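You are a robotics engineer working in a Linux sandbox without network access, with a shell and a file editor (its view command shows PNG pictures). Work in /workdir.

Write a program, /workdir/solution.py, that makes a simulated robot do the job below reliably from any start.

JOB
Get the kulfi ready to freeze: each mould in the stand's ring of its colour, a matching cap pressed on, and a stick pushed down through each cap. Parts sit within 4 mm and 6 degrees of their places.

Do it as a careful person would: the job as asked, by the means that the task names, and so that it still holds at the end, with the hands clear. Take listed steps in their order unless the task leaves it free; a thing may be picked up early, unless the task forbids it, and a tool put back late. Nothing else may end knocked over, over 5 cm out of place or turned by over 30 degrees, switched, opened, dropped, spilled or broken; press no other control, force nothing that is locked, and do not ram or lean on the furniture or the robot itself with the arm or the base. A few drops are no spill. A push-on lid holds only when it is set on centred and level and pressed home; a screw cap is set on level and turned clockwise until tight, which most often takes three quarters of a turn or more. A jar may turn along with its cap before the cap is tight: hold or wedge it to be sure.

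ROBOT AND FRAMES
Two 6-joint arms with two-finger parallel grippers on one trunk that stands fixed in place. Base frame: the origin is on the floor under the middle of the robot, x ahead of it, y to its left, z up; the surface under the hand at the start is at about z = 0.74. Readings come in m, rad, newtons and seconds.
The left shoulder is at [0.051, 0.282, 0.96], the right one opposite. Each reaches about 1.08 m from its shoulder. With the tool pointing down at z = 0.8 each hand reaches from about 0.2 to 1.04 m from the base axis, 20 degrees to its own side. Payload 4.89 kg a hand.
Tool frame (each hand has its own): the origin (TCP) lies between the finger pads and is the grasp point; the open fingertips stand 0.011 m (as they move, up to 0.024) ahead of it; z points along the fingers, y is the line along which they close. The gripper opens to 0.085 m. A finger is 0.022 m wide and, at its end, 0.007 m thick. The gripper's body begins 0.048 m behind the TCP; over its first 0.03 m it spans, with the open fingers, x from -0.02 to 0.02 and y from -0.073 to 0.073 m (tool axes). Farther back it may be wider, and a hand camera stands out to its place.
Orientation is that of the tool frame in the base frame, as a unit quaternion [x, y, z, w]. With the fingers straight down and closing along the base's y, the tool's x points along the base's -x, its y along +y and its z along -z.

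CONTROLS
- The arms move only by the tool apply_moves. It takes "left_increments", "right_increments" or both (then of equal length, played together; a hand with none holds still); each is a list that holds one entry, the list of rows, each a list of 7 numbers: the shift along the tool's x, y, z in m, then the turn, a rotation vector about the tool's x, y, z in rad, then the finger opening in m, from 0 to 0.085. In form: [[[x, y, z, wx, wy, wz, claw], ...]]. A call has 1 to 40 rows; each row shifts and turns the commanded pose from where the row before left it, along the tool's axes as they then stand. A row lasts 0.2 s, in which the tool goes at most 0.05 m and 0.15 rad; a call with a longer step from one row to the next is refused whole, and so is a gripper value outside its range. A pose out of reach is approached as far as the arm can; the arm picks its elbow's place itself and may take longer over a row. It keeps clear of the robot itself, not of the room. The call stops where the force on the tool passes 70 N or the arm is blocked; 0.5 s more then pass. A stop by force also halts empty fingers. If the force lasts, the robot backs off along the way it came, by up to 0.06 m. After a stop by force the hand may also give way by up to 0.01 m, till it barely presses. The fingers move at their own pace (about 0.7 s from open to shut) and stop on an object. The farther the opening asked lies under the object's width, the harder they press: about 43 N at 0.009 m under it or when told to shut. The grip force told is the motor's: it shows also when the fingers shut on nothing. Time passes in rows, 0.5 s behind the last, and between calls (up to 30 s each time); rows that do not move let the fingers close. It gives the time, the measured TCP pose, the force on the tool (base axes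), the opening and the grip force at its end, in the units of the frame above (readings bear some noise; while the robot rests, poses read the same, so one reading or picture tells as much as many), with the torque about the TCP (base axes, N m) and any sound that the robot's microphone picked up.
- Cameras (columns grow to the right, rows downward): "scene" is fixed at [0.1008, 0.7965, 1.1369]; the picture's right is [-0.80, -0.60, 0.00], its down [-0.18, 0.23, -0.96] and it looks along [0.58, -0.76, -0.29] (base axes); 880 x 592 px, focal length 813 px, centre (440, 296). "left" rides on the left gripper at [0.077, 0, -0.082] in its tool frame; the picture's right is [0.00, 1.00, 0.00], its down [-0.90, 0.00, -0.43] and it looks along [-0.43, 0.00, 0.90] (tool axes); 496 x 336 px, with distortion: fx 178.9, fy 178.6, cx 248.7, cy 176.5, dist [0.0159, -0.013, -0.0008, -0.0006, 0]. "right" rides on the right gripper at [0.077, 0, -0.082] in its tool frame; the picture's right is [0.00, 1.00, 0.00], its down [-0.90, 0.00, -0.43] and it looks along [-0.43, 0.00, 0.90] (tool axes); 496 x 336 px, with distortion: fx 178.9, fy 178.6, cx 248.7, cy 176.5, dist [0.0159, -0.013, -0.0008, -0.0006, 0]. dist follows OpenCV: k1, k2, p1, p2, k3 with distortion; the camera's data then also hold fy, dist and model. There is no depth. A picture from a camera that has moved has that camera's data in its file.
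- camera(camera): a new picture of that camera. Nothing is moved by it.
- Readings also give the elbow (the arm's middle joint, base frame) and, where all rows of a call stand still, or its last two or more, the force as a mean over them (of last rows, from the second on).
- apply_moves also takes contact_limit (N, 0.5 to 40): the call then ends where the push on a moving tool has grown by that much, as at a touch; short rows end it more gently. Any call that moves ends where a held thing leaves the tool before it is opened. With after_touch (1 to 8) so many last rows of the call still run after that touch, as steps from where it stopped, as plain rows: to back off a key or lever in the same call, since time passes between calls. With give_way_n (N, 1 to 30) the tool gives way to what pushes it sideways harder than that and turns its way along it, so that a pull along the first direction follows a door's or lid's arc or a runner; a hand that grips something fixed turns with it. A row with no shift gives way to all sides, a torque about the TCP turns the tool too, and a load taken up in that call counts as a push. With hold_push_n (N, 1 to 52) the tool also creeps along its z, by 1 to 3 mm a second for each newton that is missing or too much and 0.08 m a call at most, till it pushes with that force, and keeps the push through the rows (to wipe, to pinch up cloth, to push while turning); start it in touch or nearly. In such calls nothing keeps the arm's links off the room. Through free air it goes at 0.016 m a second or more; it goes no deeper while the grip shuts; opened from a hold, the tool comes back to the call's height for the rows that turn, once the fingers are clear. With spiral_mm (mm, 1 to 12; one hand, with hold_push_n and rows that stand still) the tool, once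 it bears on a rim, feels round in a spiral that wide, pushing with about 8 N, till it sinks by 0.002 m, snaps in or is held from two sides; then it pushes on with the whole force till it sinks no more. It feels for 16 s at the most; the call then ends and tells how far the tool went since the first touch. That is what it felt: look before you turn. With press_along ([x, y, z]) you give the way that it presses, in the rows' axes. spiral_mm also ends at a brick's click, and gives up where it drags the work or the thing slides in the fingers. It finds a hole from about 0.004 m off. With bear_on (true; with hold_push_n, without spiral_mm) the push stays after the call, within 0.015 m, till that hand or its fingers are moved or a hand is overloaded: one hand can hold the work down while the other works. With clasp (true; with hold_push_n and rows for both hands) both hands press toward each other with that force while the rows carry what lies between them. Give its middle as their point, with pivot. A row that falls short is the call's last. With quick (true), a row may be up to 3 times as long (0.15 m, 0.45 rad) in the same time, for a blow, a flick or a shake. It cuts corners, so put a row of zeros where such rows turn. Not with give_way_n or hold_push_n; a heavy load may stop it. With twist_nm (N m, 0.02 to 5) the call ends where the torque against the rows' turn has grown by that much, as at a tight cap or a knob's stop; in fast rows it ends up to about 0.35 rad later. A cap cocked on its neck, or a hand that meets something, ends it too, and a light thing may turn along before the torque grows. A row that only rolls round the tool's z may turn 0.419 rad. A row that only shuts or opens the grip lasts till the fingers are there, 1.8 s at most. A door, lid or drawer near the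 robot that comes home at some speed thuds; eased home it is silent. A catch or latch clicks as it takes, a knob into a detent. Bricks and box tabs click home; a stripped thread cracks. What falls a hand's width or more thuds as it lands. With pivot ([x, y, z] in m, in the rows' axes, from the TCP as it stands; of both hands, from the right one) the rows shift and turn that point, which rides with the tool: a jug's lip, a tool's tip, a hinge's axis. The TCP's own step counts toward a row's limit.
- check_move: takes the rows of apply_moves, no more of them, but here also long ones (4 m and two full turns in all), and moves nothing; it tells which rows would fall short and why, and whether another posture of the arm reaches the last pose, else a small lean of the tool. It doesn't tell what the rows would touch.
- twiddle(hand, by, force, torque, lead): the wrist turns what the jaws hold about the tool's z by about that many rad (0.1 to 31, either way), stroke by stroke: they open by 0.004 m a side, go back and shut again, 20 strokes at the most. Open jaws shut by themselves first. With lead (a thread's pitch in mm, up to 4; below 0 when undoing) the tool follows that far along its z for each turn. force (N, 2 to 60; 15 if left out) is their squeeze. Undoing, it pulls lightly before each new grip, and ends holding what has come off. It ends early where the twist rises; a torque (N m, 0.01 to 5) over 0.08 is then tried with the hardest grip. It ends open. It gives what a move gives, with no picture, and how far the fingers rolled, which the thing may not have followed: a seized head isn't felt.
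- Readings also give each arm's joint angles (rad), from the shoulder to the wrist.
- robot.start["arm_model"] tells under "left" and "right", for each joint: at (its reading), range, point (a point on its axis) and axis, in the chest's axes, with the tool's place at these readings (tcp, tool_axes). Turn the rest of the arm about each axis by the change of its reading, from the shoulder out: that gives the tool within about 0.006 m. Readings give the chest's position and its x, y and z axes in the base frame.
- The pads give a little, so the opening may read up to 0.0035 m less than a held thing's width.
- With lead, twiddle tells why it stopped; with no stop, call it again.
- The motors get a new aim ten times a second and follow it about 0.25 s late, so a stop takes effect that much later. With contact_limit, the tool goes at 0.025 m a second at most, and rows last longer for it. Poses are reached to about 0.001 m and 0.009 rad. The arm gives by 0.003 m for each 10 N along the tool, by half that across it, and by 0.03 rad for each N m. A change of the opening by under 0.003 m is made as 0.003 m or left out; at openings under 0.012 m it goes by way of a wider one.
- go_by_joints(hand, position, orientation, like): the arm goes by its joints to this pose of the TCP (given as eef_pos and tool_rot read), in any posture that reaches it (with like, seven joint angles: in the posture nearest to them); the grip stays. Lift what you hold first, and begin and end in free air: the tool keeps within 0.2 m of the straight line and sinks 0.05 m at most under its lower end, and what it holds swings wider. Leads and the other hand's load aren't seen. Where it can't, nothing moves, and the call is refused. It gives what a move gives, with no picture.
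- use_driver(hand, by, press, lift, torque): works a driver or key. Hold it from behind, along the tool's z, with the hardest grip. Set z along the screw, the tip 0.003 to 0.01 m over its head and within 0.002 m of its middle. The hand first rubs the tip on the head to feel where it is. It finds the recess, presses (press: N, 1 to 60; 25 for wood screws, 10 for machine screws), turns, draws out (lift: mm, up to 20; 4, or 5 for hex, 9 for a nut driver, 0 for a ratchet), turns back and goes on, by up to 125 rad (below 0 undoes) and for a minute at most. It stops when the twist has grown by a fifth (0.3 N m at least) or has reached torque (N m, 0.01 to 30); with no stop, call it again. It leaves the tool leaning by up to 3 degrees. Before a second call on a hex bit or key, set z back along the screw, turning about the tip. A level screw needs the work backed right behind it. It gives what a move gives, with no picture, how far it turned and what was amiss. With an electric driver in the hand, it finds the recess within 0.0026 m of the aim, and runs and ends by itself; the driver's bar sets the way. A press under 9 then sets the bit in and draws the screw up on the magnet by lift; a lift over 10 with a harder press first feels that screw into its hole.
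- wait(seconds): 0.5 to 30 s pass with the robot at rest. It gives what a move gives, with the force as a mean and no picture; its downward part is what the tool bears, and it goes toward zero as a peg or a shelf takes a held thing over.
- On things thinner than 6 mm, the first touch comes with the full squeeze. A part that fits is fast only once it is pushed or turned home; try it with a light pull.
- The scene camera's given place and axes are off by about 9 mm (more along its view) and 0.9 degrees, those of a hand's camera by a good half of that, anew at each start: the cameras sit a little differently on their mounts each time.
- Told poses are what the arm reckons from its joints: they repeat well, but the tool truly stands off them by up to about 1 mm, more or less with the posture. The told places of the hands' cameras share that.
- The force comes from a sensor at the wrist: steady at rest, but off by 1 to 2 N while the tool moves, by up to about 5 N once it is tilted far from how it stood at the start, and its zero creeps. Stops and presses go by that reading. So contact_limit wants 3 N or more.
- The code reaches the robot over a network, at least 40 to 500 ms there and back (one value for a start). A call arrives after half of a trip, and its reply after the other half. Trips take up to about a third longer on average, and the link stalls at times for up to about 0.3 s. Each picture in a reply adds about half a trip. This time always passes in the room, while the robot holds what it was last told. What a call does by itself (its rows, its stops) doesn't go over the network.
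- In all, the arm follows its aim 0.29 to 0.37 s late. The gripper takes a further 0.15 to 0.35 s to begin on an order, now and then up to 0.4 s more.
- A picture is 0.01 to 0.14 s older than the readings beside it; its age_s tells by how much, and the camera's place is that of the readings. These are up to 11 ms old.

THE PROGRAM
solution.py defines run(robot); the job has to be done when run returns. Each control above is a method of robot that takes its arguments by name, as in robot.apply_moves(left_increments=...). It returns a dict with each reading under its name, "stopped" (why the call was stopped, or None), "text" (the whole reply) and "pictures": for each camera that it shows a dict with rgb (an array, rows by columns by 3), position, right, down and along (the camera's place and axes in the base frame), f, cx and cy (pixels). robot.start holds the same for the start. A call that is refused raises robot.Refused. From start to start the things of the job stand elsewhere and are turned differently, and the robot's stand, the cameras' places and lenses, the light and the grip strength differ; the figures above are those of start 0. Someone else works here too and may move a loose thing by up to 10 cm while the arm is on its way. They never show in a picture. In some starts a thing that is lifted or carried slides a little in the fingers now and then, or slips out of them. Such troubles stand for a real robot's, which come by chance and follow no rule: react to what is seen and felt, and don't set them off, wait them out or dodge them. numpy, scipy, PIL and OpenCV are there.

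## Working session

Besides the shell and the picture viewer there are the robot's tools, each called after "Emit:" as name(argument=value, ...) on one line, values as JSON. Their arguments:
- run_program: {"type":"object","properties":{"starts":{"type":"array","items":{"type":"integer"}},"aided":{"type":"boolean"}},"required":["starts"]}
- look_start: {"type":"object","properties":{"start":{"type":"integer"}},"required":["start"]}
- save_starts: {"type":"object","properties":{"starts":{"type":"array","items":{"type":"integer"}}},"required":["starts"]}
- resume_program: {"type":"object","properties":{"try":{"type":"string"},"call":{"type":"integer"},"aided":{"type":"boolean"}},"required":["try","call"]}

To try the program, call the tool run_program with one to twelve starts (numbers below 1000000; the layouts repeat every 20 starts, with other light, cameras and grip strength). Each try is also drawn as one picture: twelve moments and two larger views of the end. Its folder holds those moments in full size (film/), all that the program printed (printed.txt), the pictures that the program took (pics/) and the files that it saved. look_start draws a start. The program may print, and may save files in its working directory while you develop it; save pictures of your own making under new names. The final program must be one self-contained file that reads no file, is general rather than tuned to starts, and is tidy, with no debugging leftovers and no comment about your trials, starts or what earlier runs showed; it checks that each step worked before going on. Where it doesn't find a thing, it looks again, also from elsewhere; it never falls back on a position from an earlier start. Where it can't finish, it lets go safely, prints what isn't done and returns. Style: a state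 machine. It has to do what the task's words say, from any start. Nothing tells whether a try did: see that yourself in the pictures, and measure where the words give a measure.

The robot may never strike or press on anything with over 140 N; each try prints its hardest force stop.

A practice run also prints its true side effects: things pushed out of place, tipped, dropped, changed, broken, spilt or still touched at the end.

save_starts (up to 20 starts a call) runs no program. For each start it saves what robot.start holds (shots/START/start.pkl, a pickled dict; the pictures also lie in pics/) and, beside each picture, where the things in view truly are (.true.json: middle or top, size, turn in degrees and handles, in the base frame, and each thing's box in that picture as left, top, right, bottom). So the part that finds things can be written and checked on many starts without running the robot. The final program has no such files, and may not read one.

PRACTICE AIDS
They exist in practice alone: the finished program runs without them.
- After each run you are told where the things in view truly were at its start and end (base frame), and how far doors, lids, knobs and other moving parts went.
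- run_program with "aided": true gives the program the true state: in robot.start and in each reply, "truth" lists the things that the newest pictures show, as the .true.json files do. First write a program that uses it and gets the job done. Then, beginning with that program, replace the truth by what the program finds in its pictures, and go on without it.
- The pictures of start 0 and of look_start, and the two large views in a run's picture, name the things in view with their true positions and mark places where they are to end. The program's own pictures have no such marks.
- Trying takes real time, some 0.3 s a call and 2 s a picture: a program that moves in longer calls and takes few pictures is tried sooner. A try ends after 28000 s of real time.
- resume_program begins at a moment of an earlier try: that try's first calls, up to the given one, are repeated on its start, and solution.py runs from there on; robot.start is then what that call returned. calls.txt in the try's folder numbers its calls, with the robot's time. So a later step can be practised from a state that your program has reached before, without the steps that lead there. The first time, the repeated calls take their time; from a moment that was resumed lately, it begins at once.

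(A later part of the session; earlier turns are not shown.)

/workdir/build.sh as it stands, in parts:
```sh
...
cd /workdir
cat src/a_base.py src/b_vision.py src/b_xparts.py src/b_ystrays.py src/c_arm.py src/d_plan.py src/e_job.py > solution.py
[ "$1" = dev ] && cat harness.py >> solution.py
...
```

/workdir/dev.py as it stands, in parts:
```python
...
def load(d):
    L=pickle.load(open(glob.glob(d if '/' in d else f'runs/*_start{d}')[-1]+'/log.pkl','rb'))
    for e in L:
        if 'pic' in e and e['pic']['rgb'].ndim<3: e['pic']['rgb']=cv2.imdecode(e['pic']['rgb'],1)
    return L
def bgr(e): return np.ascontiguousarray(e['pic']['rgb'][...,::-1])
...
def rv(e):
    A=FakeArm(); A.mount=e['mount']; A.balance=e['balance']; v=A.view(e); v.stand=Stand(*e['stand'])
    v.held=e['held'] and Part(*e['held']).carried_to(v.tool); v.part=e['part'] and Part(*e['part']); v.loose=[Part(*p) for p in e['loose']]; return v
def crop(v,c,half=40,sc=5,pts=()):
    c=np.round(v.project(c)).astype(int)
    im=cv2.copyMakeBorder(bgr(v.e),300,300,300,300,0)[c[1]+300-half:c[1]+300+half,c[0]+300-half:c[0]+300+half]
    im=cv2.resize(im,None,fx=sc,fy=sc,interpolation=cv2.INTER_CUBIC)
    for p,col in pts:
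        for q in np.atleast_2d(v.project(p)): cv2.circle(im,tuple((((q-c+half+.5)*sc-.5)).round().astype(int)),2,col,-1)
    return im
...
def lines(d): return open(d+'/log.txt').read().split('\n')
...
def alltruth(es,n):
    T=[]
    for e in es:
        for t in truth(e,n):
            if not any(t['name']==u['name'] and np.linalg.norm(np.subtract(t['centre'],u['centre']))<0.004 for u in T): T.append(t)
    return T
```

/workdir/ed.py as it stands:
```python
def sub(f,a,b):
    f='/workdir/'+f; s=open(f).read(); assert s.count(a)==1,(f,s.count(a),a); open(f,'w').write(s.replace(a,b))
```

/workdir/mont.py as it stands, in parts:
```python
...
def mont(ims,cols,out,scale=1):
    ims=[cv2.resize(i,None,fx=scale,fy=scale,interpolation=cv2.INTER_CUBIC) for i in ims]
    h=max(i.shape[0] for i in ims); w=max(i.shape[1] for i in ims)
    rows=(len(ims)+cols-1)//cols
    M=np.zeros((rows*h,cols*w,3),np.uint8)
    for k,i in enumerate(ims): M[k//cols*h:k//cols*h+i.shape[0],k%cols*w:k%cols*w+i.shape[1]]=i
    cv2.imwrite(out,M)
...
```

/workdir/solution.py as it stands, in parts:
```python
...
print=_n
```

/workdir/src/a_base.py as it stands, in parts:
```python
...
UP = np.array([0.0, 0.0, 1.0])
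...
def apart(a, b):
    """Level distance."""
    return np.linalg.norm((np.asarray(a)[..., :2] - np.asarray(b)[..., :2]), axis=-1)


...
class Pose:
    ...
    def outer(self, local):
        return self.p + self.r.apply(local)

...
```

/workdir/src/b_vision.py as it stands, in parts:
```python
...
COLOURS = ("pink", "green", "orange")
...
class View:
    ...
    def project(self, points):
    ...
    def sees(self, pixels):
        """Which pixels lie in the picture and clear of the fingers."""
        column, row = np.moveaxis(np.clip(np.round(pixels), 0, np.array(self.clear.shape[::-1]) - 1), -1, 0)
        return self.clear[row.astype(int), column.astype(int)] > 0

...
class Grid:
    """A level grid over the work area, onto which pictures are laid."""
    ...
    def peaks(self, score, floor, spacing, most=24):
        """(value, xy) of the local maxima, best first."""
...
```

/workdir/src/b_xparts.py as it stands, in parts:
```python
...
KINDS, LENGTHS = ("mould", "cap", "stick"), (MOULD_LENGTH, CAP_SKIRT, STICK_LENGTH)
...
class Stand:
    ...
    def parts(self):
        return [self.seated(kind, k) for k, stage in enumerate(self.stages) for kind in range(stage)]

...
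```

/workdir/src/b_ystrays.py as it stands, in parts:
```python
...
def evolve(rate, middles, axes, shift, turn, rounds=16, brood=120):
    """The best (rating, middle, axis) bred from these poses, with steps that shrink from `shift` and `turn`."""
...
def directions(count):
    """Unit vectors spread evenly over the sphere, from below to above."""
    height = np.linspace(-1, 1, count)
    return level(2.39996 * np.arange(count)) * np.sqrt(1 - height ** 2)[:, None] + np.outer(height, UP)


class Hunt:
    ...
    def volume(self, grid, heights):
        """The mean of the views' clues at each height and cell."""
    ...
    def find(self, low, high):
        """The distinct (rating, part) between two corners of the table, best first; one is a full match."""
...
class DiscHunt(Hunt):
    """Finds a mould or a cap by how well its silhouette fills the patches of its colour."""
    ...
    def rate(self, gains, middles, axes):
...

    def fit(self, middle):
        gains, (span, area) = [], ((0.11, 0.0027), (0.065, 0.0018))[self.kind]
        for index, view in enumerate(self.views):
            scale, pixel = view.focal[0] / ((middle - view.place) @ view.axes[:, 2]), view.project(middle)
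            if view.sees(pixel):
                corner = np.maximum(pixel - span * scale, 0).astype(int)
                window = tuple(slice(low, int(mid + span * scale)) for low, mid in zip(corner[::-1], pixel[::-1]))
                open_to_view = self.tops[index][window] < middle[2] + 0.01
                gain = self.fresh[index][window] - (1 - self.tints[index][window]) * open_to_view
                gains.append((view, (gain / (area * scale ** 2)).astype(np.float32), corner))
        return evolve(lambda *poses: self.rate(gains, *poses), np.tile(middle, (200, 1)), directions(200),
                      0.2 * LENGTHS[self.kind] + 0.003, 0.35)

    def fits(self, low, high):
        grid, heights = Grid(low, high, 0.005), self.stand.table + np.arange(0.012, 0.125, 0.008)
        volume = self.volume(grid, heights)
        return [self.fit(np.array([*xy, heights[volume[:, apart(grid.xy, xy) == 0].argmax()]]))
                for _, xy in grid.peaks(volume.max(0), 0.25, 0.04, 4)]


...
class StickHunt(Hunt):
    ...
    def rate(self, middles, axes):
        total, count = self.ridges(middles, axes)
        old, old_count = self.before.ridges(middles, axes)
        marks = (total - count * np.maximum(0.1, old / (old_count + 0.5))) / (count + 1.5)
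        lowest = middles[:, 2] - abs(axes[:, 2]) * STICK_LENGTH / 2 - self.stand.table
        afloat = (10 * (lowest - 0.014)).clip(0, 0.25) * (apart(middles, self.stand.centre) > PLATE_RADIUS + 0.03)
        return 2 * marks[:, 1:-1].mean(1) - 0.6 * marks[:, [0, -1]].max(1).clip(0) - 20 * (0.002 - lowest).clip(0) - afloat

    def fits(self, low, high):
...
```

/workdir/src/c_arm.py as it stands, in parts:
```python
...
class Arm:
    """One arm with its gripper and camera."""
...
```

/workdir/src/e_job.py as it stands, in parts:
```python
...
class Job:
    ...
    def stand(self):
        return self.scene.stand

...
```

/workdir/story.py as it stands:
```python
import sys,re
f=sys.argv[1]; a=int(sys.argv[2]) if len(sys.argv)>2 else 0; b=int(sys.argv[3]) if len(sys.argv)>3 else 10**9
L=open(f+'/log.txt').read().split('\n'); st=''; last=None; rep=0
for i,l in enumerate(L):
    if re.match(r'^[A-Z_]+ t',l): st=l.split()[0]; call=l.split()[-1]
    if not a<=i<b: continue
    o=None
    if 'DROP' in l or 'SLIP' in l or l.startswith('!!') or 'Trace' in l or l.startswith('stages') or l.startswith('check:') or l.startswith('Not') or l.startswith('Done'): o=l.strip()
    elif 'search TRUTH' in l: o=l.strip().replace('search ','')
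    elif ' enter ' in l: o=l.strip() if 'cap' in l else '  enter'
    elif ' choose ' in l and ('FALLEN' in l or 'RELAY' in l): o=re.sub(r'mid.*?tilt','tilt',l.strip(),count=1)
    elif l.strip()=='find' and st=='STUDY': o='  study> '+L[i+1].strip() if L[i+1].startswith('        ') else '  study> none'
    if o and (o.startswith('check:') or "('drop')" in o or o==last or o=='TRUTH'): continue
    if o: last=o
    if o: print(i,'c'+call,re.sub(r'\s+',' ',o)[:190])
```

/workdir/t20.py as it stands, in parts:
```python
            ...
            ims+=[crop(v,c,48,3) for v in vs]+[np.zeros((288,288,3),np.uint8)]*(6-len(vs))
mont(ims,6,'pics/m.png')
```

```bash
cd /workdir && cat dev.py mont.py t22.py | head -90; sed -n 818,832p runs/016_start70/log.txt | cut -c1-170;  sed -n 808,818p runs/016_start70/log.txt | cut -c1-170; sed -n 1176,1185p runs/016_start65/log.txt | cut -c1-170
```

```text
import pickle,cv2,numpy as np,glob,sys
from mont import mont
np.set_printoptions(precision=4,suppress=True,linewidth=220)
def load(d):
    L=pickle.load(open(glob.glob(d if '/' in d else f'runs/*_start{d}')[-1]+'/log.pkl','rb'))
    for e in L:
        if 'pic' in e and e['pic']['rgb'].ndim<3: e['pic']['rgb']=cv2.imdecode(e['pic']['rgb'],1)
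    return L
def bgr(e): return np.ascontiguousarray(e['pic']['rgb'][...,::-1])
import os
exec(''.join(open('/workdir/src/'+f).read() for f in sorted(os.listdir('/workdir/src')) if f.endswith('.py')))
class FakeArm:
    def __init__(s): s.mount=np.zeros(6); s.balance=np.ones(3)
    def reading(s,n): return s.w
    def view(s,e):
        if 'state' in e:
            h=e['cam']; st=e['state']; e.update(p=np.array(st[h+'_eef_pos']),q=st[h+'_tool_rot'],w=st[h+'_grip_width'],truth=st.get('truth'))
        s.pose=Pose(e['p'],Rotation.from_quat(e['q'])); s.w=e['w']; v=View(e['pic'],s); v.e=e; return v
def truth(e,n): return [t for t in e['truth'] if n in t['name']]
def tintpic(v):
    t=v.tints; im=t[...,0:1]*[255,0,255]+t[...,1:2]*[0,255,0]+t[...,2:3]*[0,140,255]+t[...,3:4]*[110,110,110]
    im=im.clip(0,255); return im.astype(np.uint8)
def masked(v):
    im=bgr(v.e).copy(); c=cv2.Canny(v.clear*255,50,100)>0; im[c]=[0,0,255]; return im
def calibrated(L):
    out={}
    for h in('left','right'):
        A=FakeArm(); V=[A.view(e) for e in L if e['cam']==h and e['tag']=='cal']
        A.stand=solve_mount(A,V,Stand(np.array([0,0,TABLE_HEIGHT+PLATE_RISE]),0.5)); out[h]=A
    return out
def overlay(v,contours,drums=(),c=None,half=45,sc=5):
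    px=np.concatenate([v.project(k.points)[~blocked(drums,v.place,k.points)[0]&~blocked(k.own,v.place,k.points)[1]] for k in contours]); c=(px.mean(0) if c is None else v.project(c)).round().astype(int)
    im=cv2.copyMakeBorder(bgr(v.e),200,200,200,200,0)[c[1]+200-half:c[1]+200+half,c[0]+200-half:c[0]+200+half]
    im=cv2.resize(im,None,fx=sc,fy=sc,interpolation=cv2.INTER_CUBIC)
    for p in px: cv2.circle(im,tuple((((p-c+half+.5)*sc-.5)).round().astype(int)),1,(255,255,0),-1)
    return im
def rv(e):
    A=FakeArm(); A.mount=e['mount']; A.balance=e['balance']; v=A.view(e); v.stand=Stand(*e['stand'])
    v.held=e['held'] and Part(*e['held']).carried_to(v.tool); v.part=e['part'] and Part(*e['part']); v.loose=[Part(*p) for p in e['loose']]; return v
def crop(v,c,half=40,sc=5,pts=()):
    c=np.round(v.project(c)).astype(int)
    im=cv2.copyMakeBorder(bgr(v.e),300,300,300,300,0)[c[1]+300-half:c[1]+300+half,c[0]+300-half:c[0]+300+half]
    im=cv2.resize(im,None,fx=sc,fy=sc,interpolation=cv2.INTER_CUBIC)
    for p,col in pts:
        for q in np.atleast_2d(v.project(p)): cv2.circle(im,tuple((((q-c+half+.5)*sc-.5)).round().astype(int)),2,col,-1)
    return im
def alljob():
    g=globals(); exec(open('/workdir/src/c_arm.py').read()+open('/workdir/src/d_plan.py').read()+open('/workdir/src/e_job.py').read(),g)
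def lines(d): return open(d+'/log.txt').read().split('\n')
def vecs(l):
    import re; return [np.array(x.split(),float) for x in re.findall(r'\[([^\]]*)\]',l)]
def surveys(d,tags=('survey',)):
    """groups of consecutive survey(+search) views"""
    L=load(d); out=[]; cur=[]
    for e in L:
        if e['tag'] in tags: cur.append(e)
        elif cur: out.append(cur); cur=[]
    if cur: out.append(cur)
    return out
def alltruth(es,n):
    T=[]
    for e in es:
        for t in truth(e,n):
            if not any(t['name']==u['name'] and np.linalg.norm(np.subtract(t['centre'],u['centre']))<0.004 for u in T): T.append(t)
    return T
import sys,cv2,numpy as np
def mont(ims,cols,out,scale=1):
    ims=[cv2.resize(i,None,fx=scale,fy=scale,interpolation=cv2.INTER_CUBIC) for i in ims]
    h=max(i.shape[0] for i in ims); w=max(i.shape[1] for i in ims)
    rows=(len(ims)+cols-1)//cols
    M=np.zeros((rows*h,cols*w,3),np.uint8)
    for k,i in enumerate(ims): M[k//cols*h:k//cols*h+i.shape[0],k%cols*w:k%cols*w+i.shape[1]]=i
    cv2.imwrite(out,M)
if __name__=='__main__':
    out,cols,sc=sys.argv[1],int(sys.argv[2]),float(sys.argv[3])
    ims=[]
    for f in sys.argv[4:]:
        i=cv2.imread(f); cv2.putText(i,f.split('/')[-1][:-4],(4,14),0,0.45,(0,255,255),1); ims.append(i)
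    mont(ims,cols,out,sc)
from dev import *
import time
class R:
    start=pickle.load(open('shots/0/start.pkl','rb'))
arms=[Arm(R,'left'),Arm(R,'right')]
if __name__=='__main__':
  # last stick, fallen flat at the free spot: which rings can be served?
  for sx,sy in ((0.54,0.10),(0.54,0.31),(0.73,0.1),(0.73,0.31),(0.63,0.2)):
    out=[]
    for k in range(6):
        S=Scene(); S.stand=Stand(np.array([sx,sy,0.818]),0.3,[3]*6); S.stand.stages[k]=2; P=Planner(S,arms)
        0.27 stick mid [ 0.681 -0.238  0.808] axis [-0.26 -0.18  0.95] tilt 19 FALLEN 
    search TRUTH stick [0.571, 0.096, 0.821] 90;
STUDY t 1498 call 708
  look 206 left [0.2303 0.6422 0.9475]
  look 207 left [0.3521 0.7685 0.9467]
  look 208 left [0.3938 0.7437 0.947 ]
  look 209 left [0.2996 0.6314 0.948 ]
  look 210 left [0.2828 0.6585 0.9475]
  look 211 left [0.3448 0.7253 0.9485]
    find 
        0.44 stick mid [0.205 0.58  0.743] axis [0.02 1.   0.  ] tilt 90 FALLEN  
        0.32 stick mid [0.23  0.637 0.775] axis [0.28 0.9  0.33] tilt 71 FALLEN  
        0.26 stick mid [0.229 0.557 0.804] axis [0.39 0.07 0.92] tilt 23 FALLEN  
        0.06 stick mid [0.251 0.614 0.858] axis [ 0.04  1.   -0.03] tilt 92 FALLEN  
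        -0.09 stick mid [0.187 0.603 0.818] axis [0.05 0.99 0.1 ] tilt 85 FALLEN 
  look 202 right [ 0.5185 -0.2285  1.031 ]
  look 203 right [ 0.7377 -0.229   1.0305]
  look 204 right [ 0.7209 -0.0195  1.0305]
  look 205 right [ 0.518  -0.0082  1.0303]
    find_sticks 2
    find 
        0.56 stick mid [0.242 0.615 0.792] axis [ 0.48 -0.58  0.66] tilt 49 FALLEN  
        0.48 stick mid [0.231 0.457 0.778] axis [ 0.34 -0.76  0.55] tilt 57 FALLEN  
        0.29 stick mid [ 0.237 -0.426  0.787] axis [0.43 0.72 0.55] tilt 57 FALLEN  
        0.28 stick mid [ 0.681 -0.183  0.809] axis [-0.24  0.34  0.91] tilt 25 FALLEN  
        0.27 stick mid [ 0.681 -0.238  0.808] axis [-0.26 -0.18  0.95] tilt 19 FALLEN 
  look 298 left [0.6616 0.1469 1.0303]
  look 299 right [ 0.6627 -0.2824  1.0313]
  look 300 right [ 0.8131 -0.2943  1.0299]
  look 301 right [ 0.7635 -0.1145  1.0306]
  look 302 right [ 0.6628 -0.0632  1.031 ]
    find_sticks 4
    find 
        0.43 stick mid [ 0.348 -0.294  0.785] axis [0.5  0.59 0.64] tilt 51 FALLEN  
        0.35 stick mid [ 0.341 -0.228  0.775] axis [-0.25  0.89 -0.39] tilt 113 FALLEN  
        0.13 stick mid [ 0.388 -0.23   0.84 ] axis [ 0.02  1.   -0.03] tilt 92 FALLEN 
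```

```bash
cd /workdir && cat > t25.py <<'F'
from dev import *
d=sys.argv[1]; idx=[int(x) for x in sys.argv[2].split(',')]; c=np.array(eval(sys.argv[3])); half=int(sys.argv[4]); sc=int(sys.argv[5])
L=load('runs/016_start'+d if '/' not in d else d)
ims=[]
for i in idx:
    v=rv(L[i]); im=crop(v,c,half,sc); cv2.putText(im,str(i),(4,14),0,0.5,(0,255,255),1); ims.append(im)
mont(ims,int(sys.argv[6]) if len(sys.argv)>6 else 4,'pics/m.png')
F
python3 t25.py 70 190,191,194,195,200,201,204,205 "[0.571,0.096,0.821]" 50 3; python3 - <<'F'
from dev import *
L=load('runs/016_start70'); M=load('runs/016_start65')
mont([bgr(L[207]),bgr(L[210]),bgr(M[303]),bgr(M[307])],2,'pics/n.png')
F
```

```text
(no output)
```

View /workdir/pics/m.png

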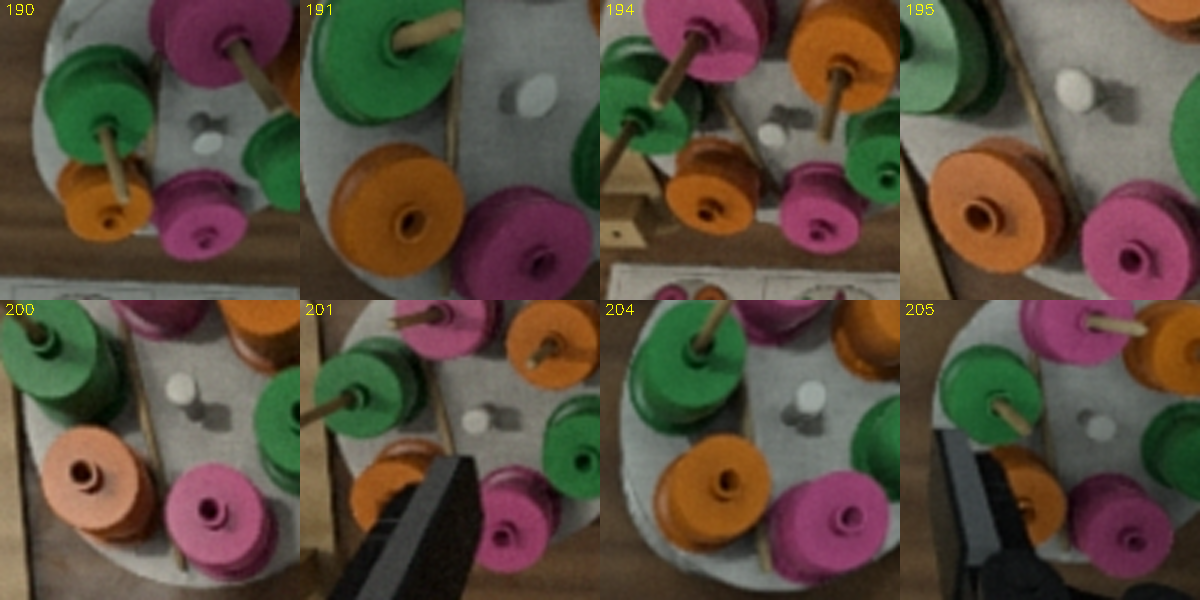

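View /workdir/pics/n.png

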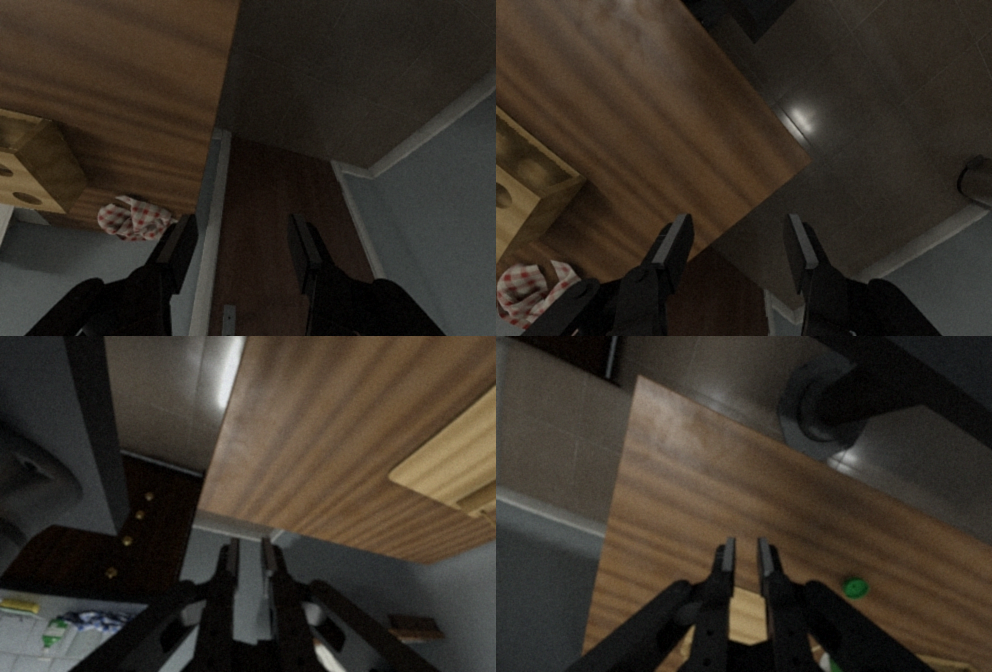

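```bash
cd /workdir && sed -n '656,686p;772,793p' runs/016_start65/log.txt | cut -c1-170; sed -n 772,800p runs/016_start69/log.txt | grep -v look | cut -c1-170
```

```text
    enter green cap mid [0.758 0.034 0.751] axis [-0.12 -0.02 -0.99] tilt 173 FALLEN 
STUDY t 1195 call 607
CHOOSE t 1195 call 607
    choose right green cap mid [0.758 0.034 0.751] axis [-0.12 -0.02 -0.99] tilt 173 FALLEN  ring 1 lean -2.35 depth 0.006 shut 0.042 RELAY back [-0.4596 -0.4345  0.7746]
GRASP t 1195 call 607
    feel False [0.7229 0.0012 0.7922] left [-0.5 -1.5 0.1] F [-0.9  0.9  0. ]
    feel False [0.7394 0.016  0.7652] left [-0.1 -1.9 0.3] F [-1.   0.6  0. ]
    trimmed [0.1 1.9 0.0]
    feel False [0.7498 0.0262 0.7637] left [-0.6 -2.4 0.3] F [-1.   0.6  0. ]
    grip 0.042 0.0491 26
    feel False [0.7498 0.026  0.7665] left [-0.6 -2.6 0.1] F [-0.6  0.7 -0.2]
    feel False [0.7504 0.0269 0.8473] left [-0.0 -1.7 0.9] F [-0.4  0.9 -0.1]
SET_DOWN t 1231 call 618
    aim_at green cap mid [0.484 0.05  0.77 ] axis [ 0. -1.  0.] tilt 90 FALLEN  back [-0.      0.7046  0.7096]
    feel True [0.4841 0.0616 0.7757] left [-0.0 0.4 7.4] F [-1.5 -0.4  0. ]
    grip 0.062 0.062 0.1
STUDY t 1248 call 622
  look 164 right [0.4677 0.0653 0.9195]
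  look 165 right [0.4637 0.0437 0.9198]
  look 166 right [0.4787 0.0295 0.9194]
  look 167 right [0.4996 0.0366 0.9192]
  look 168 right [0.5233 0.0944 0.9198]
  look 169 right [0.5418 0.1147 0.9195]
    find 
        1.10 green cap mid [0.484 0.009 0.756] axis [0.14 0.01 0.99] tilt 8 FALLEN 
    fit_part 6 green cap sup 0.43/468 [0.4871 0.0085 0.7612] d [2.0 -0.1 -0.6] tilt 21.9 
    fit_part 6 green cap sup 0.54/322 [0.4826 0.0085 0.7486] d [-0.8 0.1 -0.9] tilt 162.4 
    bore_shade -0.19
    bore_shade 0.45
    enter green cap mid [0.484 0.009 0.755] axis [-0.27 -0.14 -0.95] tilt 162 FALLEN 
STUDY t 1268 call 634
    enter green cap mid [0.485 0.029 0.752] axis [-0.07 -0.1  -0.99] tilt 173 FALLEN 
STUDY t 1466 call 710
CHOOSE t 1466 call 710
    choose right green cap mid [0.485 0.029 0.752] axis [-0.07 -0.1  -0.99] tilt 173 FALLEN  ring 1 lean -2.35 depth 0.006 shut 0.042 RELAY back [-0.362  -0.5045  0.7839]
GRASP t 1466 call 710
    feel False [ 0.4581 -0.0075  0.7942] left [-0.5 0.3 0.7] F [-1.1  1.1 -0.1]
    feel False [0.4709 0.0097 0.7673] left [-0.4 -0.2 1.2] F [-0.8  1.  -0.5]
    trimmed [0.4 0.2 0.0]
    feel False [0.4787 0.0205 0.7649] left [-1.1 -0.9 0.5] F [-1.4  1.2 -0.5]
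    grip 0.042 0.0488 25.6
    feel False [0.4789 0.0205 0.7682] left [-0.9 -0.9 0.8] F [-1.2  1.3 -0.6]
    feel False [0.4788 0.0205 0.8477] left [-1.0 -0.9 0.3] F [-1.2  1.1 -0.9]
SET_DOWN t 1495 call 719
    aim_at green cap mid [0.484 0.05  0.77 ] axis [ 0. -1.  0.] tilt 90 FALLEN  back [-0.      0.7069  0.7073]
    feel True [0.4848 0.0611 0.7761] left [0.7 -0.3 7.6] F [-1.9 -0.2  1.3]
    grip 0.062 0.062 0.1
STUDY t 1512 call 723
  look 188 right [0.4686 0.0647 0.9194]
  look 189 right [0.4634 0.043  0.9194]
  look 190 right [0.4791 0.0292 0.9199]
  look 191 right [0.5006 0.036  0.9196]
  look 192 right [0.5235 0.0942 0.92  ]
    enter pink cap mid [0.661 0.197 0.84 ] axis [ 0.15  0.86 -0.49] tilt 119 FALLEN err [0.5 -0.3 -0.6] ttilt 120
STUDY t 1457 call 739
CHOOSE t 1457 call 739
    choose right pink cap mid [0.661 0.197 0.84 ] axis [ 0.15  0.86 -0.49] tilt 119 FALLEN err [0.5 -0.3 -0.6] ttilt 120 ring 0 lean 2.35 depth 0.006 shut 0.042 RELAY bac
GRASP t 1457 call 739
    feel False [0.6595 0.1912 0.9017] left [-0.3 -0.1 0.1] F [ 0.8 -1.9 -0.7]
    feel False [0.6617 0.2002 0.8679] left [0.2 -0.1 0.1] F [ 0.4 -2.  -1. ]
    trimmed [-0.2 0.1 0.0]
    feel True [0.6607 0.1951 0.8596] left [0.7 1.4 4.0] F [ 0.2 -1.6  0. ]
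    grip 0.042 0.049 34.5
    feel False [0.6606 0.1963 0.8632] left [0.0 -0.0 -0.1] F [ 0.3 -1.6 -1. ]
    feel False [0.6602 0.1967 0.9447] left [-0.4 0.4 1.4] F [ 0.5 -1.7 -1.3]
SET_DOWN t 1490 call 751
    aim_at pink cap mid [ 0.42  -0.05   0.769] axis [0. 1. 0.] tilt 90 FALLEN  back [ 0.1851 -0.6989  0.6908]
    feel True [ 0.4248 -0.0638  0.7819] left [1.2 -2.2 11.6] F [ 2.3 -1.9  0.2]
    grip 0.062 0.0616 0.1
STUDY t 1509 call 757
    find 
        0.63 pink cap mid [ 0.419 -0.053  0.764] axis [ 0.01  1.   -0.01] tilt 91 FALLEN err [-1.5 -0.9 -0.3] ttilt 90
    fit_part 6 pink cap sup 0.75/381 [ 0.42   -0.0464  0.7633] d [0.5 -0.0 -0.3] tilt 90.1 err [-1.1 -0.9 -0.6] ttilt 90
    fit_part 6 pink cap sup 0.60/413 [ 0.4198 -0.059   0.7634] d [0.5 -0.0 -0.4] tilt 89.8 err [-1.2 -8.5 -0.6] ttilt 90
    bore_shade 0.01
    bore_shade -0.12
```

```bash
cd /workdir && cat > t26.py <<'F'
from dev import *
L=load('runs/016_start71')
I=[i for i,e in enumerate(L) if e['tag']=='study']
G=[I[k:k+6] for k in range(0,len(I),6)]
for g in G:
    T=[t for t in alltruth([L[i] for i in g],'kulfi cap') if t['tilt']>100]
    print(g[0],[(t['centre'],t['tilt']) for t in T])
    if T and g[0]>150: last=g,T[0]
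g,t=last
mont([crop(rv(L[i]),np.array(t['centre']),32,5) for i in g],3,'pics/m.png')
F
python3 t26.py
```

```text
52 []
58 []
69 []
96 []
102 []
183 []
189 []
195 []
201 [([0.491, 0.081, 0.75], 180)]
207 []
213 [([0.493, 0.084, 0.75], 180)]
219 [([0.493, 0.078, 0.75], 180)]
225 [([0.492, 0.082, 0.75], 180)]
231 []
237 [([0.492, 0.08, 0.75], 180)]
281 [([0.427, 0.124, 0.75], 180)]
325 [([0.427, 0.124, 0.75], 180)]
348 [([0.427, 0.124, 0.75], 180)]
381 [([0.427, 0.124, 0.75], 180)]
410 [([0.427, 0.124, 0.75], 180)]
```

View /workdir/pics/m.png

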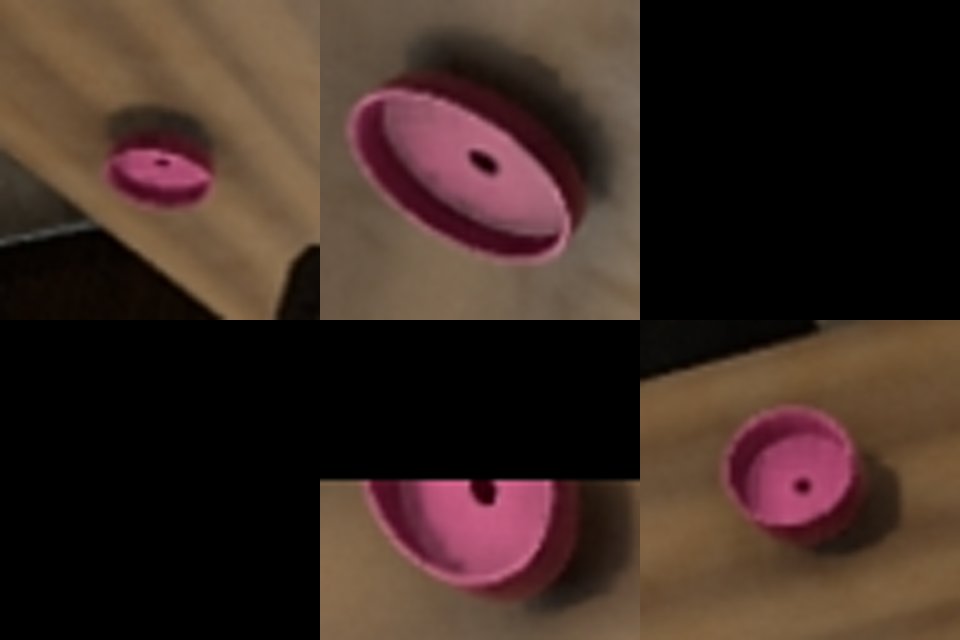

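```bash
cd /workdir && cat > t27.py <<'F'
from dev import *
import re
def group(d,line):
    Ls=lines('runs/016_start'+d); idx=[int(l.split()[1]) for l in Ls[line-8:line] if l.startswith('  look')]
    L=load('runs/016_start'+d); return [rv(L[i]) for i in idx]
if __name__=='__main__':
    ims=[]
    for d,line,c,half in (('67',423,[0.451,0.199,0.789],66),('70',160,[0.559,0.309,0.835],100),('69',186,[0.627,0.21,0.833],100),('71',164,[0.766,0.386,0.833],100)):
        V=group(d,line); ims+=[cv2.resize(crop(v,np.array(c),half,2,[(np.array(c),(255,255,0))]),(240,240)) for v in V]
    mont(ims,6,'pics/m.png')
F
python3 t27.py
```

```text
(no output)
```

View /workdir/pics/m.png

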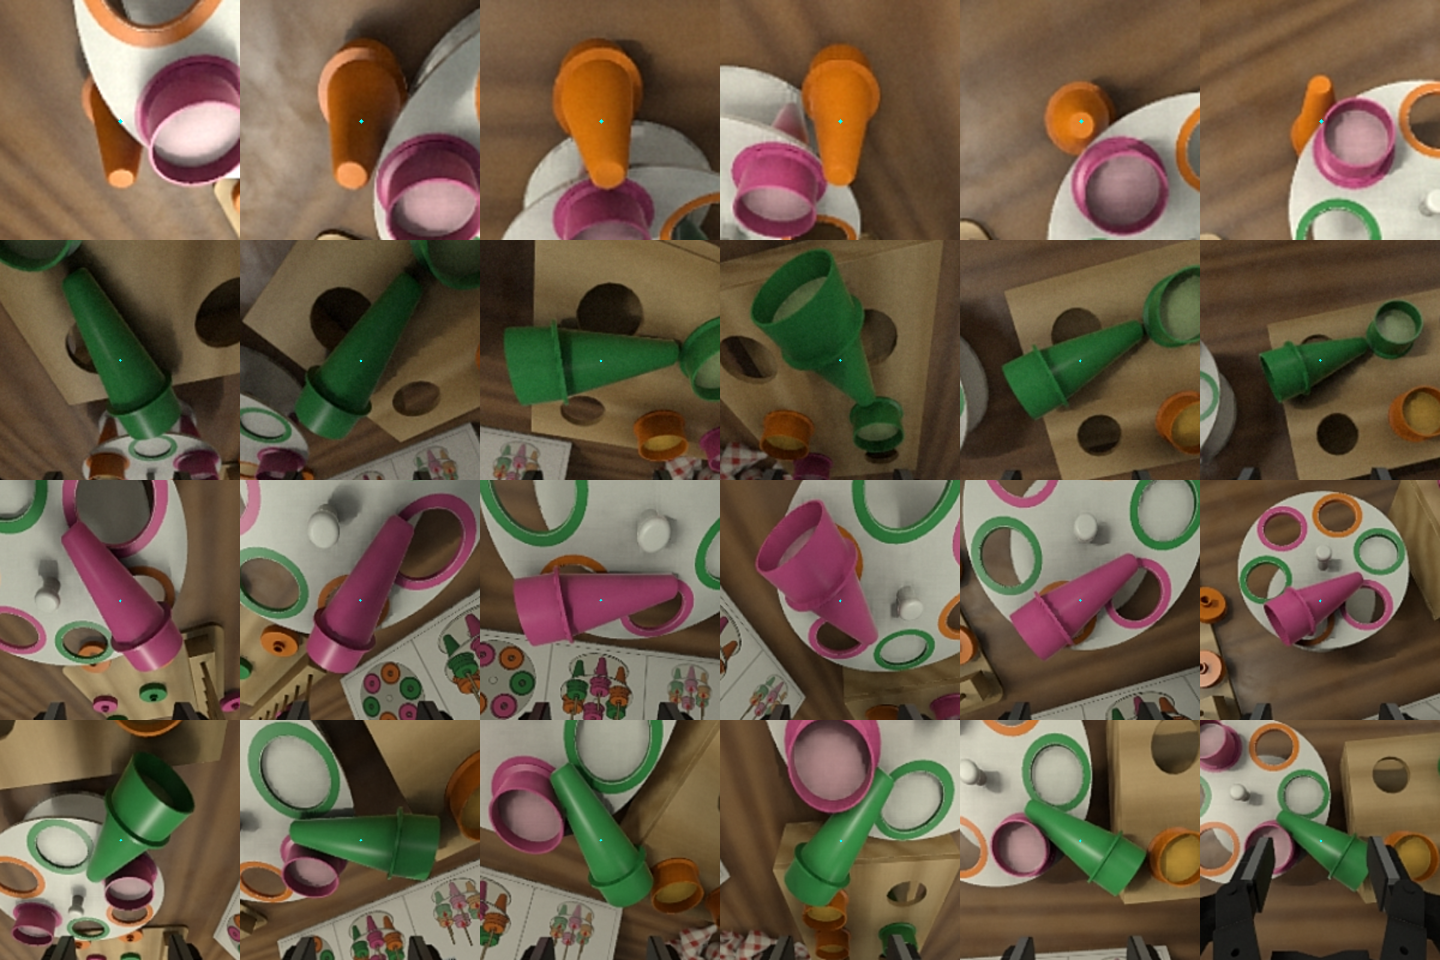

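```bash
cd /workdir && python3 story.py runs/016_start60 | grep -v " enter$" | cut -c1-130 | sed 's/FALLEN//; s/ depth / d/; s/shut //' | grep -v "TRUTH pink mould \[0.254, 0.101, 0.757\] 78;$" | head -48
```

```text
78 c83 DROP pink mould at [0.6194 0.1207 0.9892] None 175.8
121 c111 TRUTH pink mould [0.617, -0.02, 0.763] 89;
129 c130  study> 1.28 pink mould mid [ 0.618 -0.018 0.762] axis [0.45 0.89 0.03] tilt 89  err [1.3 1.9 -0.6] ttilt 89
134 c143 choose right pink mould tilt 89  err [1.3 1.9 -0.6] ttilt 89 ring 3 lean 1.57 d0.05 0.026 RELAY back [-0.
145 c154 DROP pink mould at [0.38 0.0506 0.8806] None 351.2
190 c186 TRUTH pink mould [0.296, -0.119, 0.757] 78;
198 c205  study> 1.34 pink mould mid [ 0.296 -0.119 0.757] axis [-0.61 0.76 0.22] tilt 77  err [-0.1 -0.4 0.3] ttilt 78
203 c218 choose left pink mould tilt 77  err [-0.1 -0.4 0.3] ttilt 78 ring 3 lean -1.57 d0.008 0.038 RELAY back [ 
214 c229 DROP pink mould at [ 0.2835 -0.0693 0.9794] None 527
276 c285 DROP green mould at [0.5985 0.1793 0.9886] None 652.4
325 c312 TRUTH green mould [0.598, 0.151, 0.836] 75; pink mould [0.254, 0.101, 0.757] 78;
333 c333  study> 1.02 green mould mid [0.614 0.125 0.835] axis [-0.47 0.85 0.24] tilt 76 
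339 c345 !! Setback("a viewpoint is out of the left hand's reach")
376 c369 TRUTH green mould [0.598, 0.151, 0.836] 75; pink mould [0.254, 0.101, 0.757] 78;
380 c389 !! Setback("a viewpoint is out of the left hand's reach")
418 c417 TRUTH green mould [0.598, 0.151, 0.836] 75; pink mould [0.254, 0.101, 0.757] 78;
426 c438  study> 0.92 green mould mid [0.598 0.151 0.836] axis [ 0.51 -0.82 0.26] tilt 75  err [-0.4 0.1 -0.0] ttilt 75
432 c450 choose left green mould tilt 75  err [-0.4 0.1 -0.0] ttilt 75 ring 4 lean 0.6 d0.008 0.038 back [ 0.3469 
511 c504 DROP orange mould at [0.6797 0.1479 0.9259] None 1161
567 c540 SLIP from [0.5433 0.386 0.8454] at [0.5432 0.3859 0.9218] to [0.5433 0.386 0.9893] None 1238
569 c540 !! Setback('the part slipped out of the left hand')
609 c583 !! Setback("a viewpoint is out of the left hand's reach")
648 c627 !! Setback("a viewpoint is out of the left hand's reach")
749 c733 !! Setback("a viewpoint is out of the left hand's reach")
788 c779 !! Setback("a viewpoint is out of the left hand's reach")
1109 c1070 DROP stick at [0.6177 0.1029 1.0321] None 2411
1150 c1102 TRUTH stick [0.595, 0.179, 0.821] 90; pink mould [0.254, 0.101, 0.757] 78;
1158 c1125  study> 0.57 stick mid [0.495 0.433 0.749] axis [ 0. -1. 0.09] tilt 85 
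1167 c1137 choose right stick tilt 85  ring 0 lean -1.15 d0.05 0 RELAY back [-0.6443 -0.349 0.6805]
1174 c1137 !! Setback('the fingers did not close on the stick')
1207 c1177 TRUTH stick [0.595, 0.179, 0.821] 90; pink mould [0.254, 0.101, 0.757] 78;
1215 c1199  study> 0.61 stick mid [ 0.69 -0.192 0.815] axis [-0.03 -0.03 1. ] tilt 3  err [-1.0 1.7 5.4] ttilt 0
1236 c1224 DROP stick at [ 0.6318 -0.0238 1.0313] None 2771
1278 c1261 TRUTH stick [0.595, 0.179, 0.821] 90; pink mould [0.254, 0.101, 0.757] 78; stick [0.586, 0.054, 0.743] 90;
1286 c1283  study> 1.11 stick mid [0.584 0.053 0.745] axis [ 0.61 -0.79 0. ] tilt 90  err [-1.7 -1.1 2.1] ttilt 90
1300 c1297  study> 0.39 stick mid [ 0.692 -0.232 0.809] axis [ 0.06 -0.08 0.99] tilt 6 
1307 c1310 choose left stick tilt 90  err [-1.7 -1.1 2.1] ttilt 90 ring 0 lean 1.15 d0.01 0 RELAY back [ 0.2475 -0
1327 c1328  study> 1.04 stick mid [0.414 0.047 0.745] axis [0.01 1. 0. ] tilt 90  err [-0.7 -1.6 1.5] ttilt 90
1336 c1340 choose left stick tilt 90  err [-0.7 -1.6 1.5] ttilt 90 ring 5 lean 0.75 d0.01 0 back [-0.0064 -0.7318 
1353 c1352 DROP stick at [0.5205 0.1562 1.0443] None 3105
1395 c1385 TRUTH stick [0.595, 0.178, 0.821] 90; pink mould [0.254, 0.101, 0.757] 78; stick [0.569, 0.15, 0.824] 96;
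1403 c1408  study> 0.93 stick mid [0.567 0.151 0.821] axis [-0.99 0.13 -0.12] tilt 97  err [-2.3 0.7 -3.2] ttilt 96
1417 c1421  study> 0.72 stick mid [0.576 0.149 0.83 ] axis [-0.99 0.13 0. ] tilt 90  err [6.9 -1.4 6.3] ttilt 96
1426 c1435 choose right stick tilt 90  err [6.9 -1.4 6.3] ttilt 96 ring 4 lean 0.75 d0.01 0 back [-0.7467 -0.0792 
1433 c1435 !! Setback('the fingers did not close on the stick')
1466 c1472 TRUTH stick [0.595, 0.178, 0.821] 90; pink mould [0.254, 0.101, 0.757] 78; stick [0.569, 0.152, 0.824] 95;
1474 c1493  study> 0.95 stick mid [0.565 0.153 0.821] axis [ 0.97 -0.23 0.1 ] tilt 84  err [-3.6 0.5 -3.1] ttilt 95
1488 c1506  study> 0.64 stick mid [ 0.694 -0.16 0.813] axis [-0. 0.02 1. ] tilt 1  err [4.1 -1.7 3.5] ttilt 0
```

```bash
cd /workdir && cat > bench.py <<'F'
"""cases from the recorded drop runs: (run, kind, colour, truth, search idx, study idx, reference idx)"""
from dev import *
import time
def cases(d):
    L=pickle.load(open(d+'/log.pkl','rb')); runs_=[]
    for i,e in enumerate(L):
        t='survey' if e['tag']=='search' else e['tag']
        if runs_ and runs_[-1][0]==t and not (t=='study' and len(runs_[-1][1])==6) and not (e['tag']=='survey' and L[i-1]['tag']=='search'): runs_[-1][1].append(i)
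        else: runs_.append((t,[i]))
    ref=None; out=[]
    for t,I in runs_:
        if t not in('survey','study'): continue
        st=L[I[0]]['stand'][2]
        T=[x for x in alltruth([L[i] for i in I],'kulfi') if 'stand' not in x['name'] and x.get('tilt',0)>20]
        if t=='survey' and len(I)==16 and ref is None and 3 not in st and st.count(2)>=4 and not [x for x in T if 'stick' in x['name']]: ref=I
        if t=='study' and len(I)==6 or t=='survey' and len(I)==16:
            for x in T:
                kind=[k for k in range(3) if x['name'].endswith(KINDS[k])][0]; col=None if kind==2 else COLOURS.index(x['name'].split()[0])
                out.append(dict(d=d,t=t,kind=kind,colour=col,c=np.array(x['centre']),tilt=x['tilt'],I=I,ref=ref,stages=st))
    return out,L
def views(L,I):
    for i in I:
        if L[i]['pic']['rgb'].ndim<3: L[i]['pic']['rgb']=cv2.imdecode(L[i]['pic']['rgb'],1)
    return [rv(L[i]) for i in I]
def aimed(V,c):
    return sum(v.sees(v.project(c)) and np.linalg.norm(v.project(c)-v.project(v.tool.outer(Arm.LENS+Arm.SWEET_SPOT*.2)))<110 for v in V)>=5
def centre(p): return p.head-p.axis*(0.049,0.0025,0.0625)[p.kind]
F
cat > t28.py <<'F'
from bench import *
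seen=set()
for d in sys.argv[1:]:
    C,L=cases('runs/016_start'+d)
    for c in C:
        key=(d,tuple(c['c'].round(2)))
        if c['t']!='study' or c['kind']!=0 or key in seen: continue
        V=views(L,c['I'])
        if not aimed(V,c['c']): continue
        seen.add(key); t0=time.time()
        known=V[0].stand.parts()+[p for p in V[0].loose if np.linalg.norm(p.middle-c['c'])>0.02]
        f=DiscHunt(V,0,c['colour'],V[0].stand,known).find(c['c'][:2]-[.08,.1],c['c'][:2]+[.1,.08])
        r,p=f[0]; print(d,c['I'][0],COLOURS[c['colour']],c['c'],c['tilt'],'-> %.2f err %s tilt %.0f  %.1fs'%(r,((centre(p)-c['c'])*1000).round(1),np.degrees(p.tilt),time.time()-t0))
F
python3 t28.py 60 64 67 69 70 71
```

```text
60 48 pink [ 0.617 -0.02   0.763] 89 -> 1.24 err [ 0.9  1.5 -0.6] tilt 90  1.8s
60 119 green [0.598 0.151 0.836] 75 -> 1.02 err [ 5.2 -5.3 -9.6] tilt 40  2.6s
64 48 green [0.632 0.288 0.757] 78 -> 0.69 err [ 0.5 -2.  -1.8] tilt 78  1.5s
67 44 pink [0.798 0.628 0.758] 79 -> 1.16 err [1.  0.1 0.1] tilt 81  1.2s
67 67 pink [0.817 0.636 0.759] 77 -> 1.09 err [-0.1 -0.1 -1.2] tilt 79  1.2s
67 141 orange [0.451 0.199 0.789] 180 -> 0.77 err [17.5  2.2  6.9] tilt 149  1.5s
69 44 pink [0.633 0.214 0.833] 82 -> 2.67 err [  9.1 -35.7  -3.4] tilt 80  1.9s
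69 118 pink [0.374 0.059 0.757] 78 -> 1.19 err [-0.3 -0.1 -1. ] tilt 78  1.4s
70 52 green [0.559 0.309 0.835] 78 -> 2.31 err [ 0.2 -2.3 -5.3] tilt 67  2.2s
70 75 green [0.567 0.315 0.835] 78 -> 2.57 err [-0.5 -0.8 -1.2] tilt 79  2.4s
71 52 green [0.766 0.386 0.833] 82 -> 2.11 err [ 2.7  3.2 -0.9] tilt 122  2.0s
71 69 green [0.77  0.384 0.833] 83 -> 1.93 err [5.1 5.4 1.9] tilt 105  1.8s
71 96 green [0.686 0.353 0.832] 81 -> 0.91 err [ 0.6 -0.8  7. ] tilt 116  2.2s
71 102 green [0.502 0.058 0.757] 78 -> 1.24 err [-0.2 -0.4 -0.8] tilt 78  0.7s
```

```bash
cd /workdir && cp -r src src_v3 && python3 - <<'F'
from ed import sub
sub('src/b_ystrays.py','''    def fit(self, middle):
        gains, (span, area) = [], ((0.11, 0.0027), (0.065, 0.0018))[self.kind]
''','''    def gains(self, middle):
        """For each view, a window that tells what a silhouette around this point gains by covering each pixel."""
        gains, (span, area) = [], ((0.11, 0.0027), (0.065, 0.0018))[self.kind]
''')
sub('src/b_ystrays.py','''        return evolve(lambda *poses: self.rate(gains, *poses), np.tile(middle, (200, 1)), directions(200),
                      0.2 * LENGTHS[self.kind] + 0.003, 0.35)
''','''        return gains

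    def fit(self, middle, passes=3):
        axis, spread = UP, 0.15 * LENGTHS[self.kind] + 0.004
        for _ in range(passes):
            gains, jitter = self.gains(middle), np.random.default_rng(0).normal(size=(300, 3)) * spread
            rating, middle, axis = evolve(lambda *poses: self.rate(gains, *poses), np.vstack([middle, middle + jitter]),
                                          np.vstack([axis, directions(300)]), spread, 0.35)
        return rating, middle, axis
''')
F
python3 t28.py 60 64 67 69 70 71
```

```text
60 48 pink [ 0.617 -0.02   0.763] 89 -> 1.22 err [ 1.4  1.1 -2.8] tilt 88  4.7s
60 119 green [0.598 0.151 0.836] 75 -> 0.94 err [-0.4 -0.6 -1.4] tilt 76  6.9s
64 48 green [0.632 0.288 0.757] 78 -> 0.80 err [ 1.5 -1.4 -1.6] tilt 79  4.0s
67 44 pink [0.798 0.628 0.758] 79 -> 1.23 err [ 1.4 -0.2 -1.2] tilt 78  4.1s
67 67 pink [0.817 0.636 0.759] 77 -> 1.14 err [ 0.  -0.7 -1.1] tilt 76  3.5s
67 141 orange [0.451 0.199 0.789] 180 -> 0.64 err [ 28.8   7.  -25.1] tilt 77  4.6s
69 44 pink [0.633 0.214 0.833] 82 -> 0.96 err [ 2.  -2.3 -5.3] tilt 79  7.4s
69 118 pink [0.374 0.059 0.757] 78 -> 1.20 err [-0.3 -1.3 -1.4] tilt 78  4.2s
70 52 green [0.559 0.309 0.835] 78 -> 1.22 err [-0.1 -0.6 -1.5] tilt 77  8.0s
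70 75 green [0.567 0.315 0.835] 78 -> 1.21 err [-0.7 -0.4 -2.4] tilt 77  8.2s
71 52 green [0.766 0.386 0.833] 82 -> 1.19 err [ 1.2 -0.2 -1.6] tilt 82  6.6s
71 69 green [0.77  0.384 0.833] 83 -> 1.15 err [ 0.5 -1.6 -1.5] tilt 82  5.8s
71 96 green [0.686 0.353 0.832] 81 -> 0.64 err [ 2.1  0.3 -0.9] tilt 82  6.8s
71 102 green [0.502 0.058 0.757] 78 -> 1.22 err [-0.9 -0.2 -0.5] tilt 78  2.5s
```

```bash
cd /workdir && cat > t29.py <<'F'
from bench import *
C,L=cases('runs/016_start67'); c=[c for c in C if c['I'][0]==141][0]; V=views(L,c['I'])
known=V[0].stand.parts()+V[0].loose
H=DiscHunt(V,0,2,V[0].stand,known)
print(H.rate(H.gains(c['c']),c['c'][None],-UP[None]), H.fit(c['c']))
for r in H.fits(c['c'][:2]-[.08,.1],c['c'][:2]+[.1,.08]): print(r)
grid, heights = Grid(c['c'][:2]-[.08,.1],c['c'][:2]+[.1,.08], 0.005), 0.74 + np.arange(0.012, 0.125, 0.008)
vol=H.volume(grid,heights); print([(round(v,2),xy,heights[vol[:, apart(grid.xy, xy) == 0].argmax()]) for v,xy in grid.peaks(vol.max(0),0.25,0.04,4)])
F
python3 t29.py
```

```text
[0.6117] (0.6224754601134256, array([0.4504, 0.1986, 0.7876]), array([ 0.006 ,  0.0059, -1.    ]))
(0.6227868309244684, array([0.4504, 0.1988, 0.7873]), array([-0.0088,  0.0048, -1.    ]))
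(0.6395962303121886, array([0.4798, 0.206 , 0.7639]), array([-0.9418, -0.2489,  0.2258]))
(0.6270797591485574, array([0.4505, 0.1979, 0.7871]), array([ 0.0052, -0.002 , -1.    ]))
[(0.8, array([0.451, 0.199]), np.float64(0.824)), (0.35, array([0.491, 0.219]), np.float64(0.752)), (0.26, array([0.431, 0.164]), np.float64(0.792))]
```

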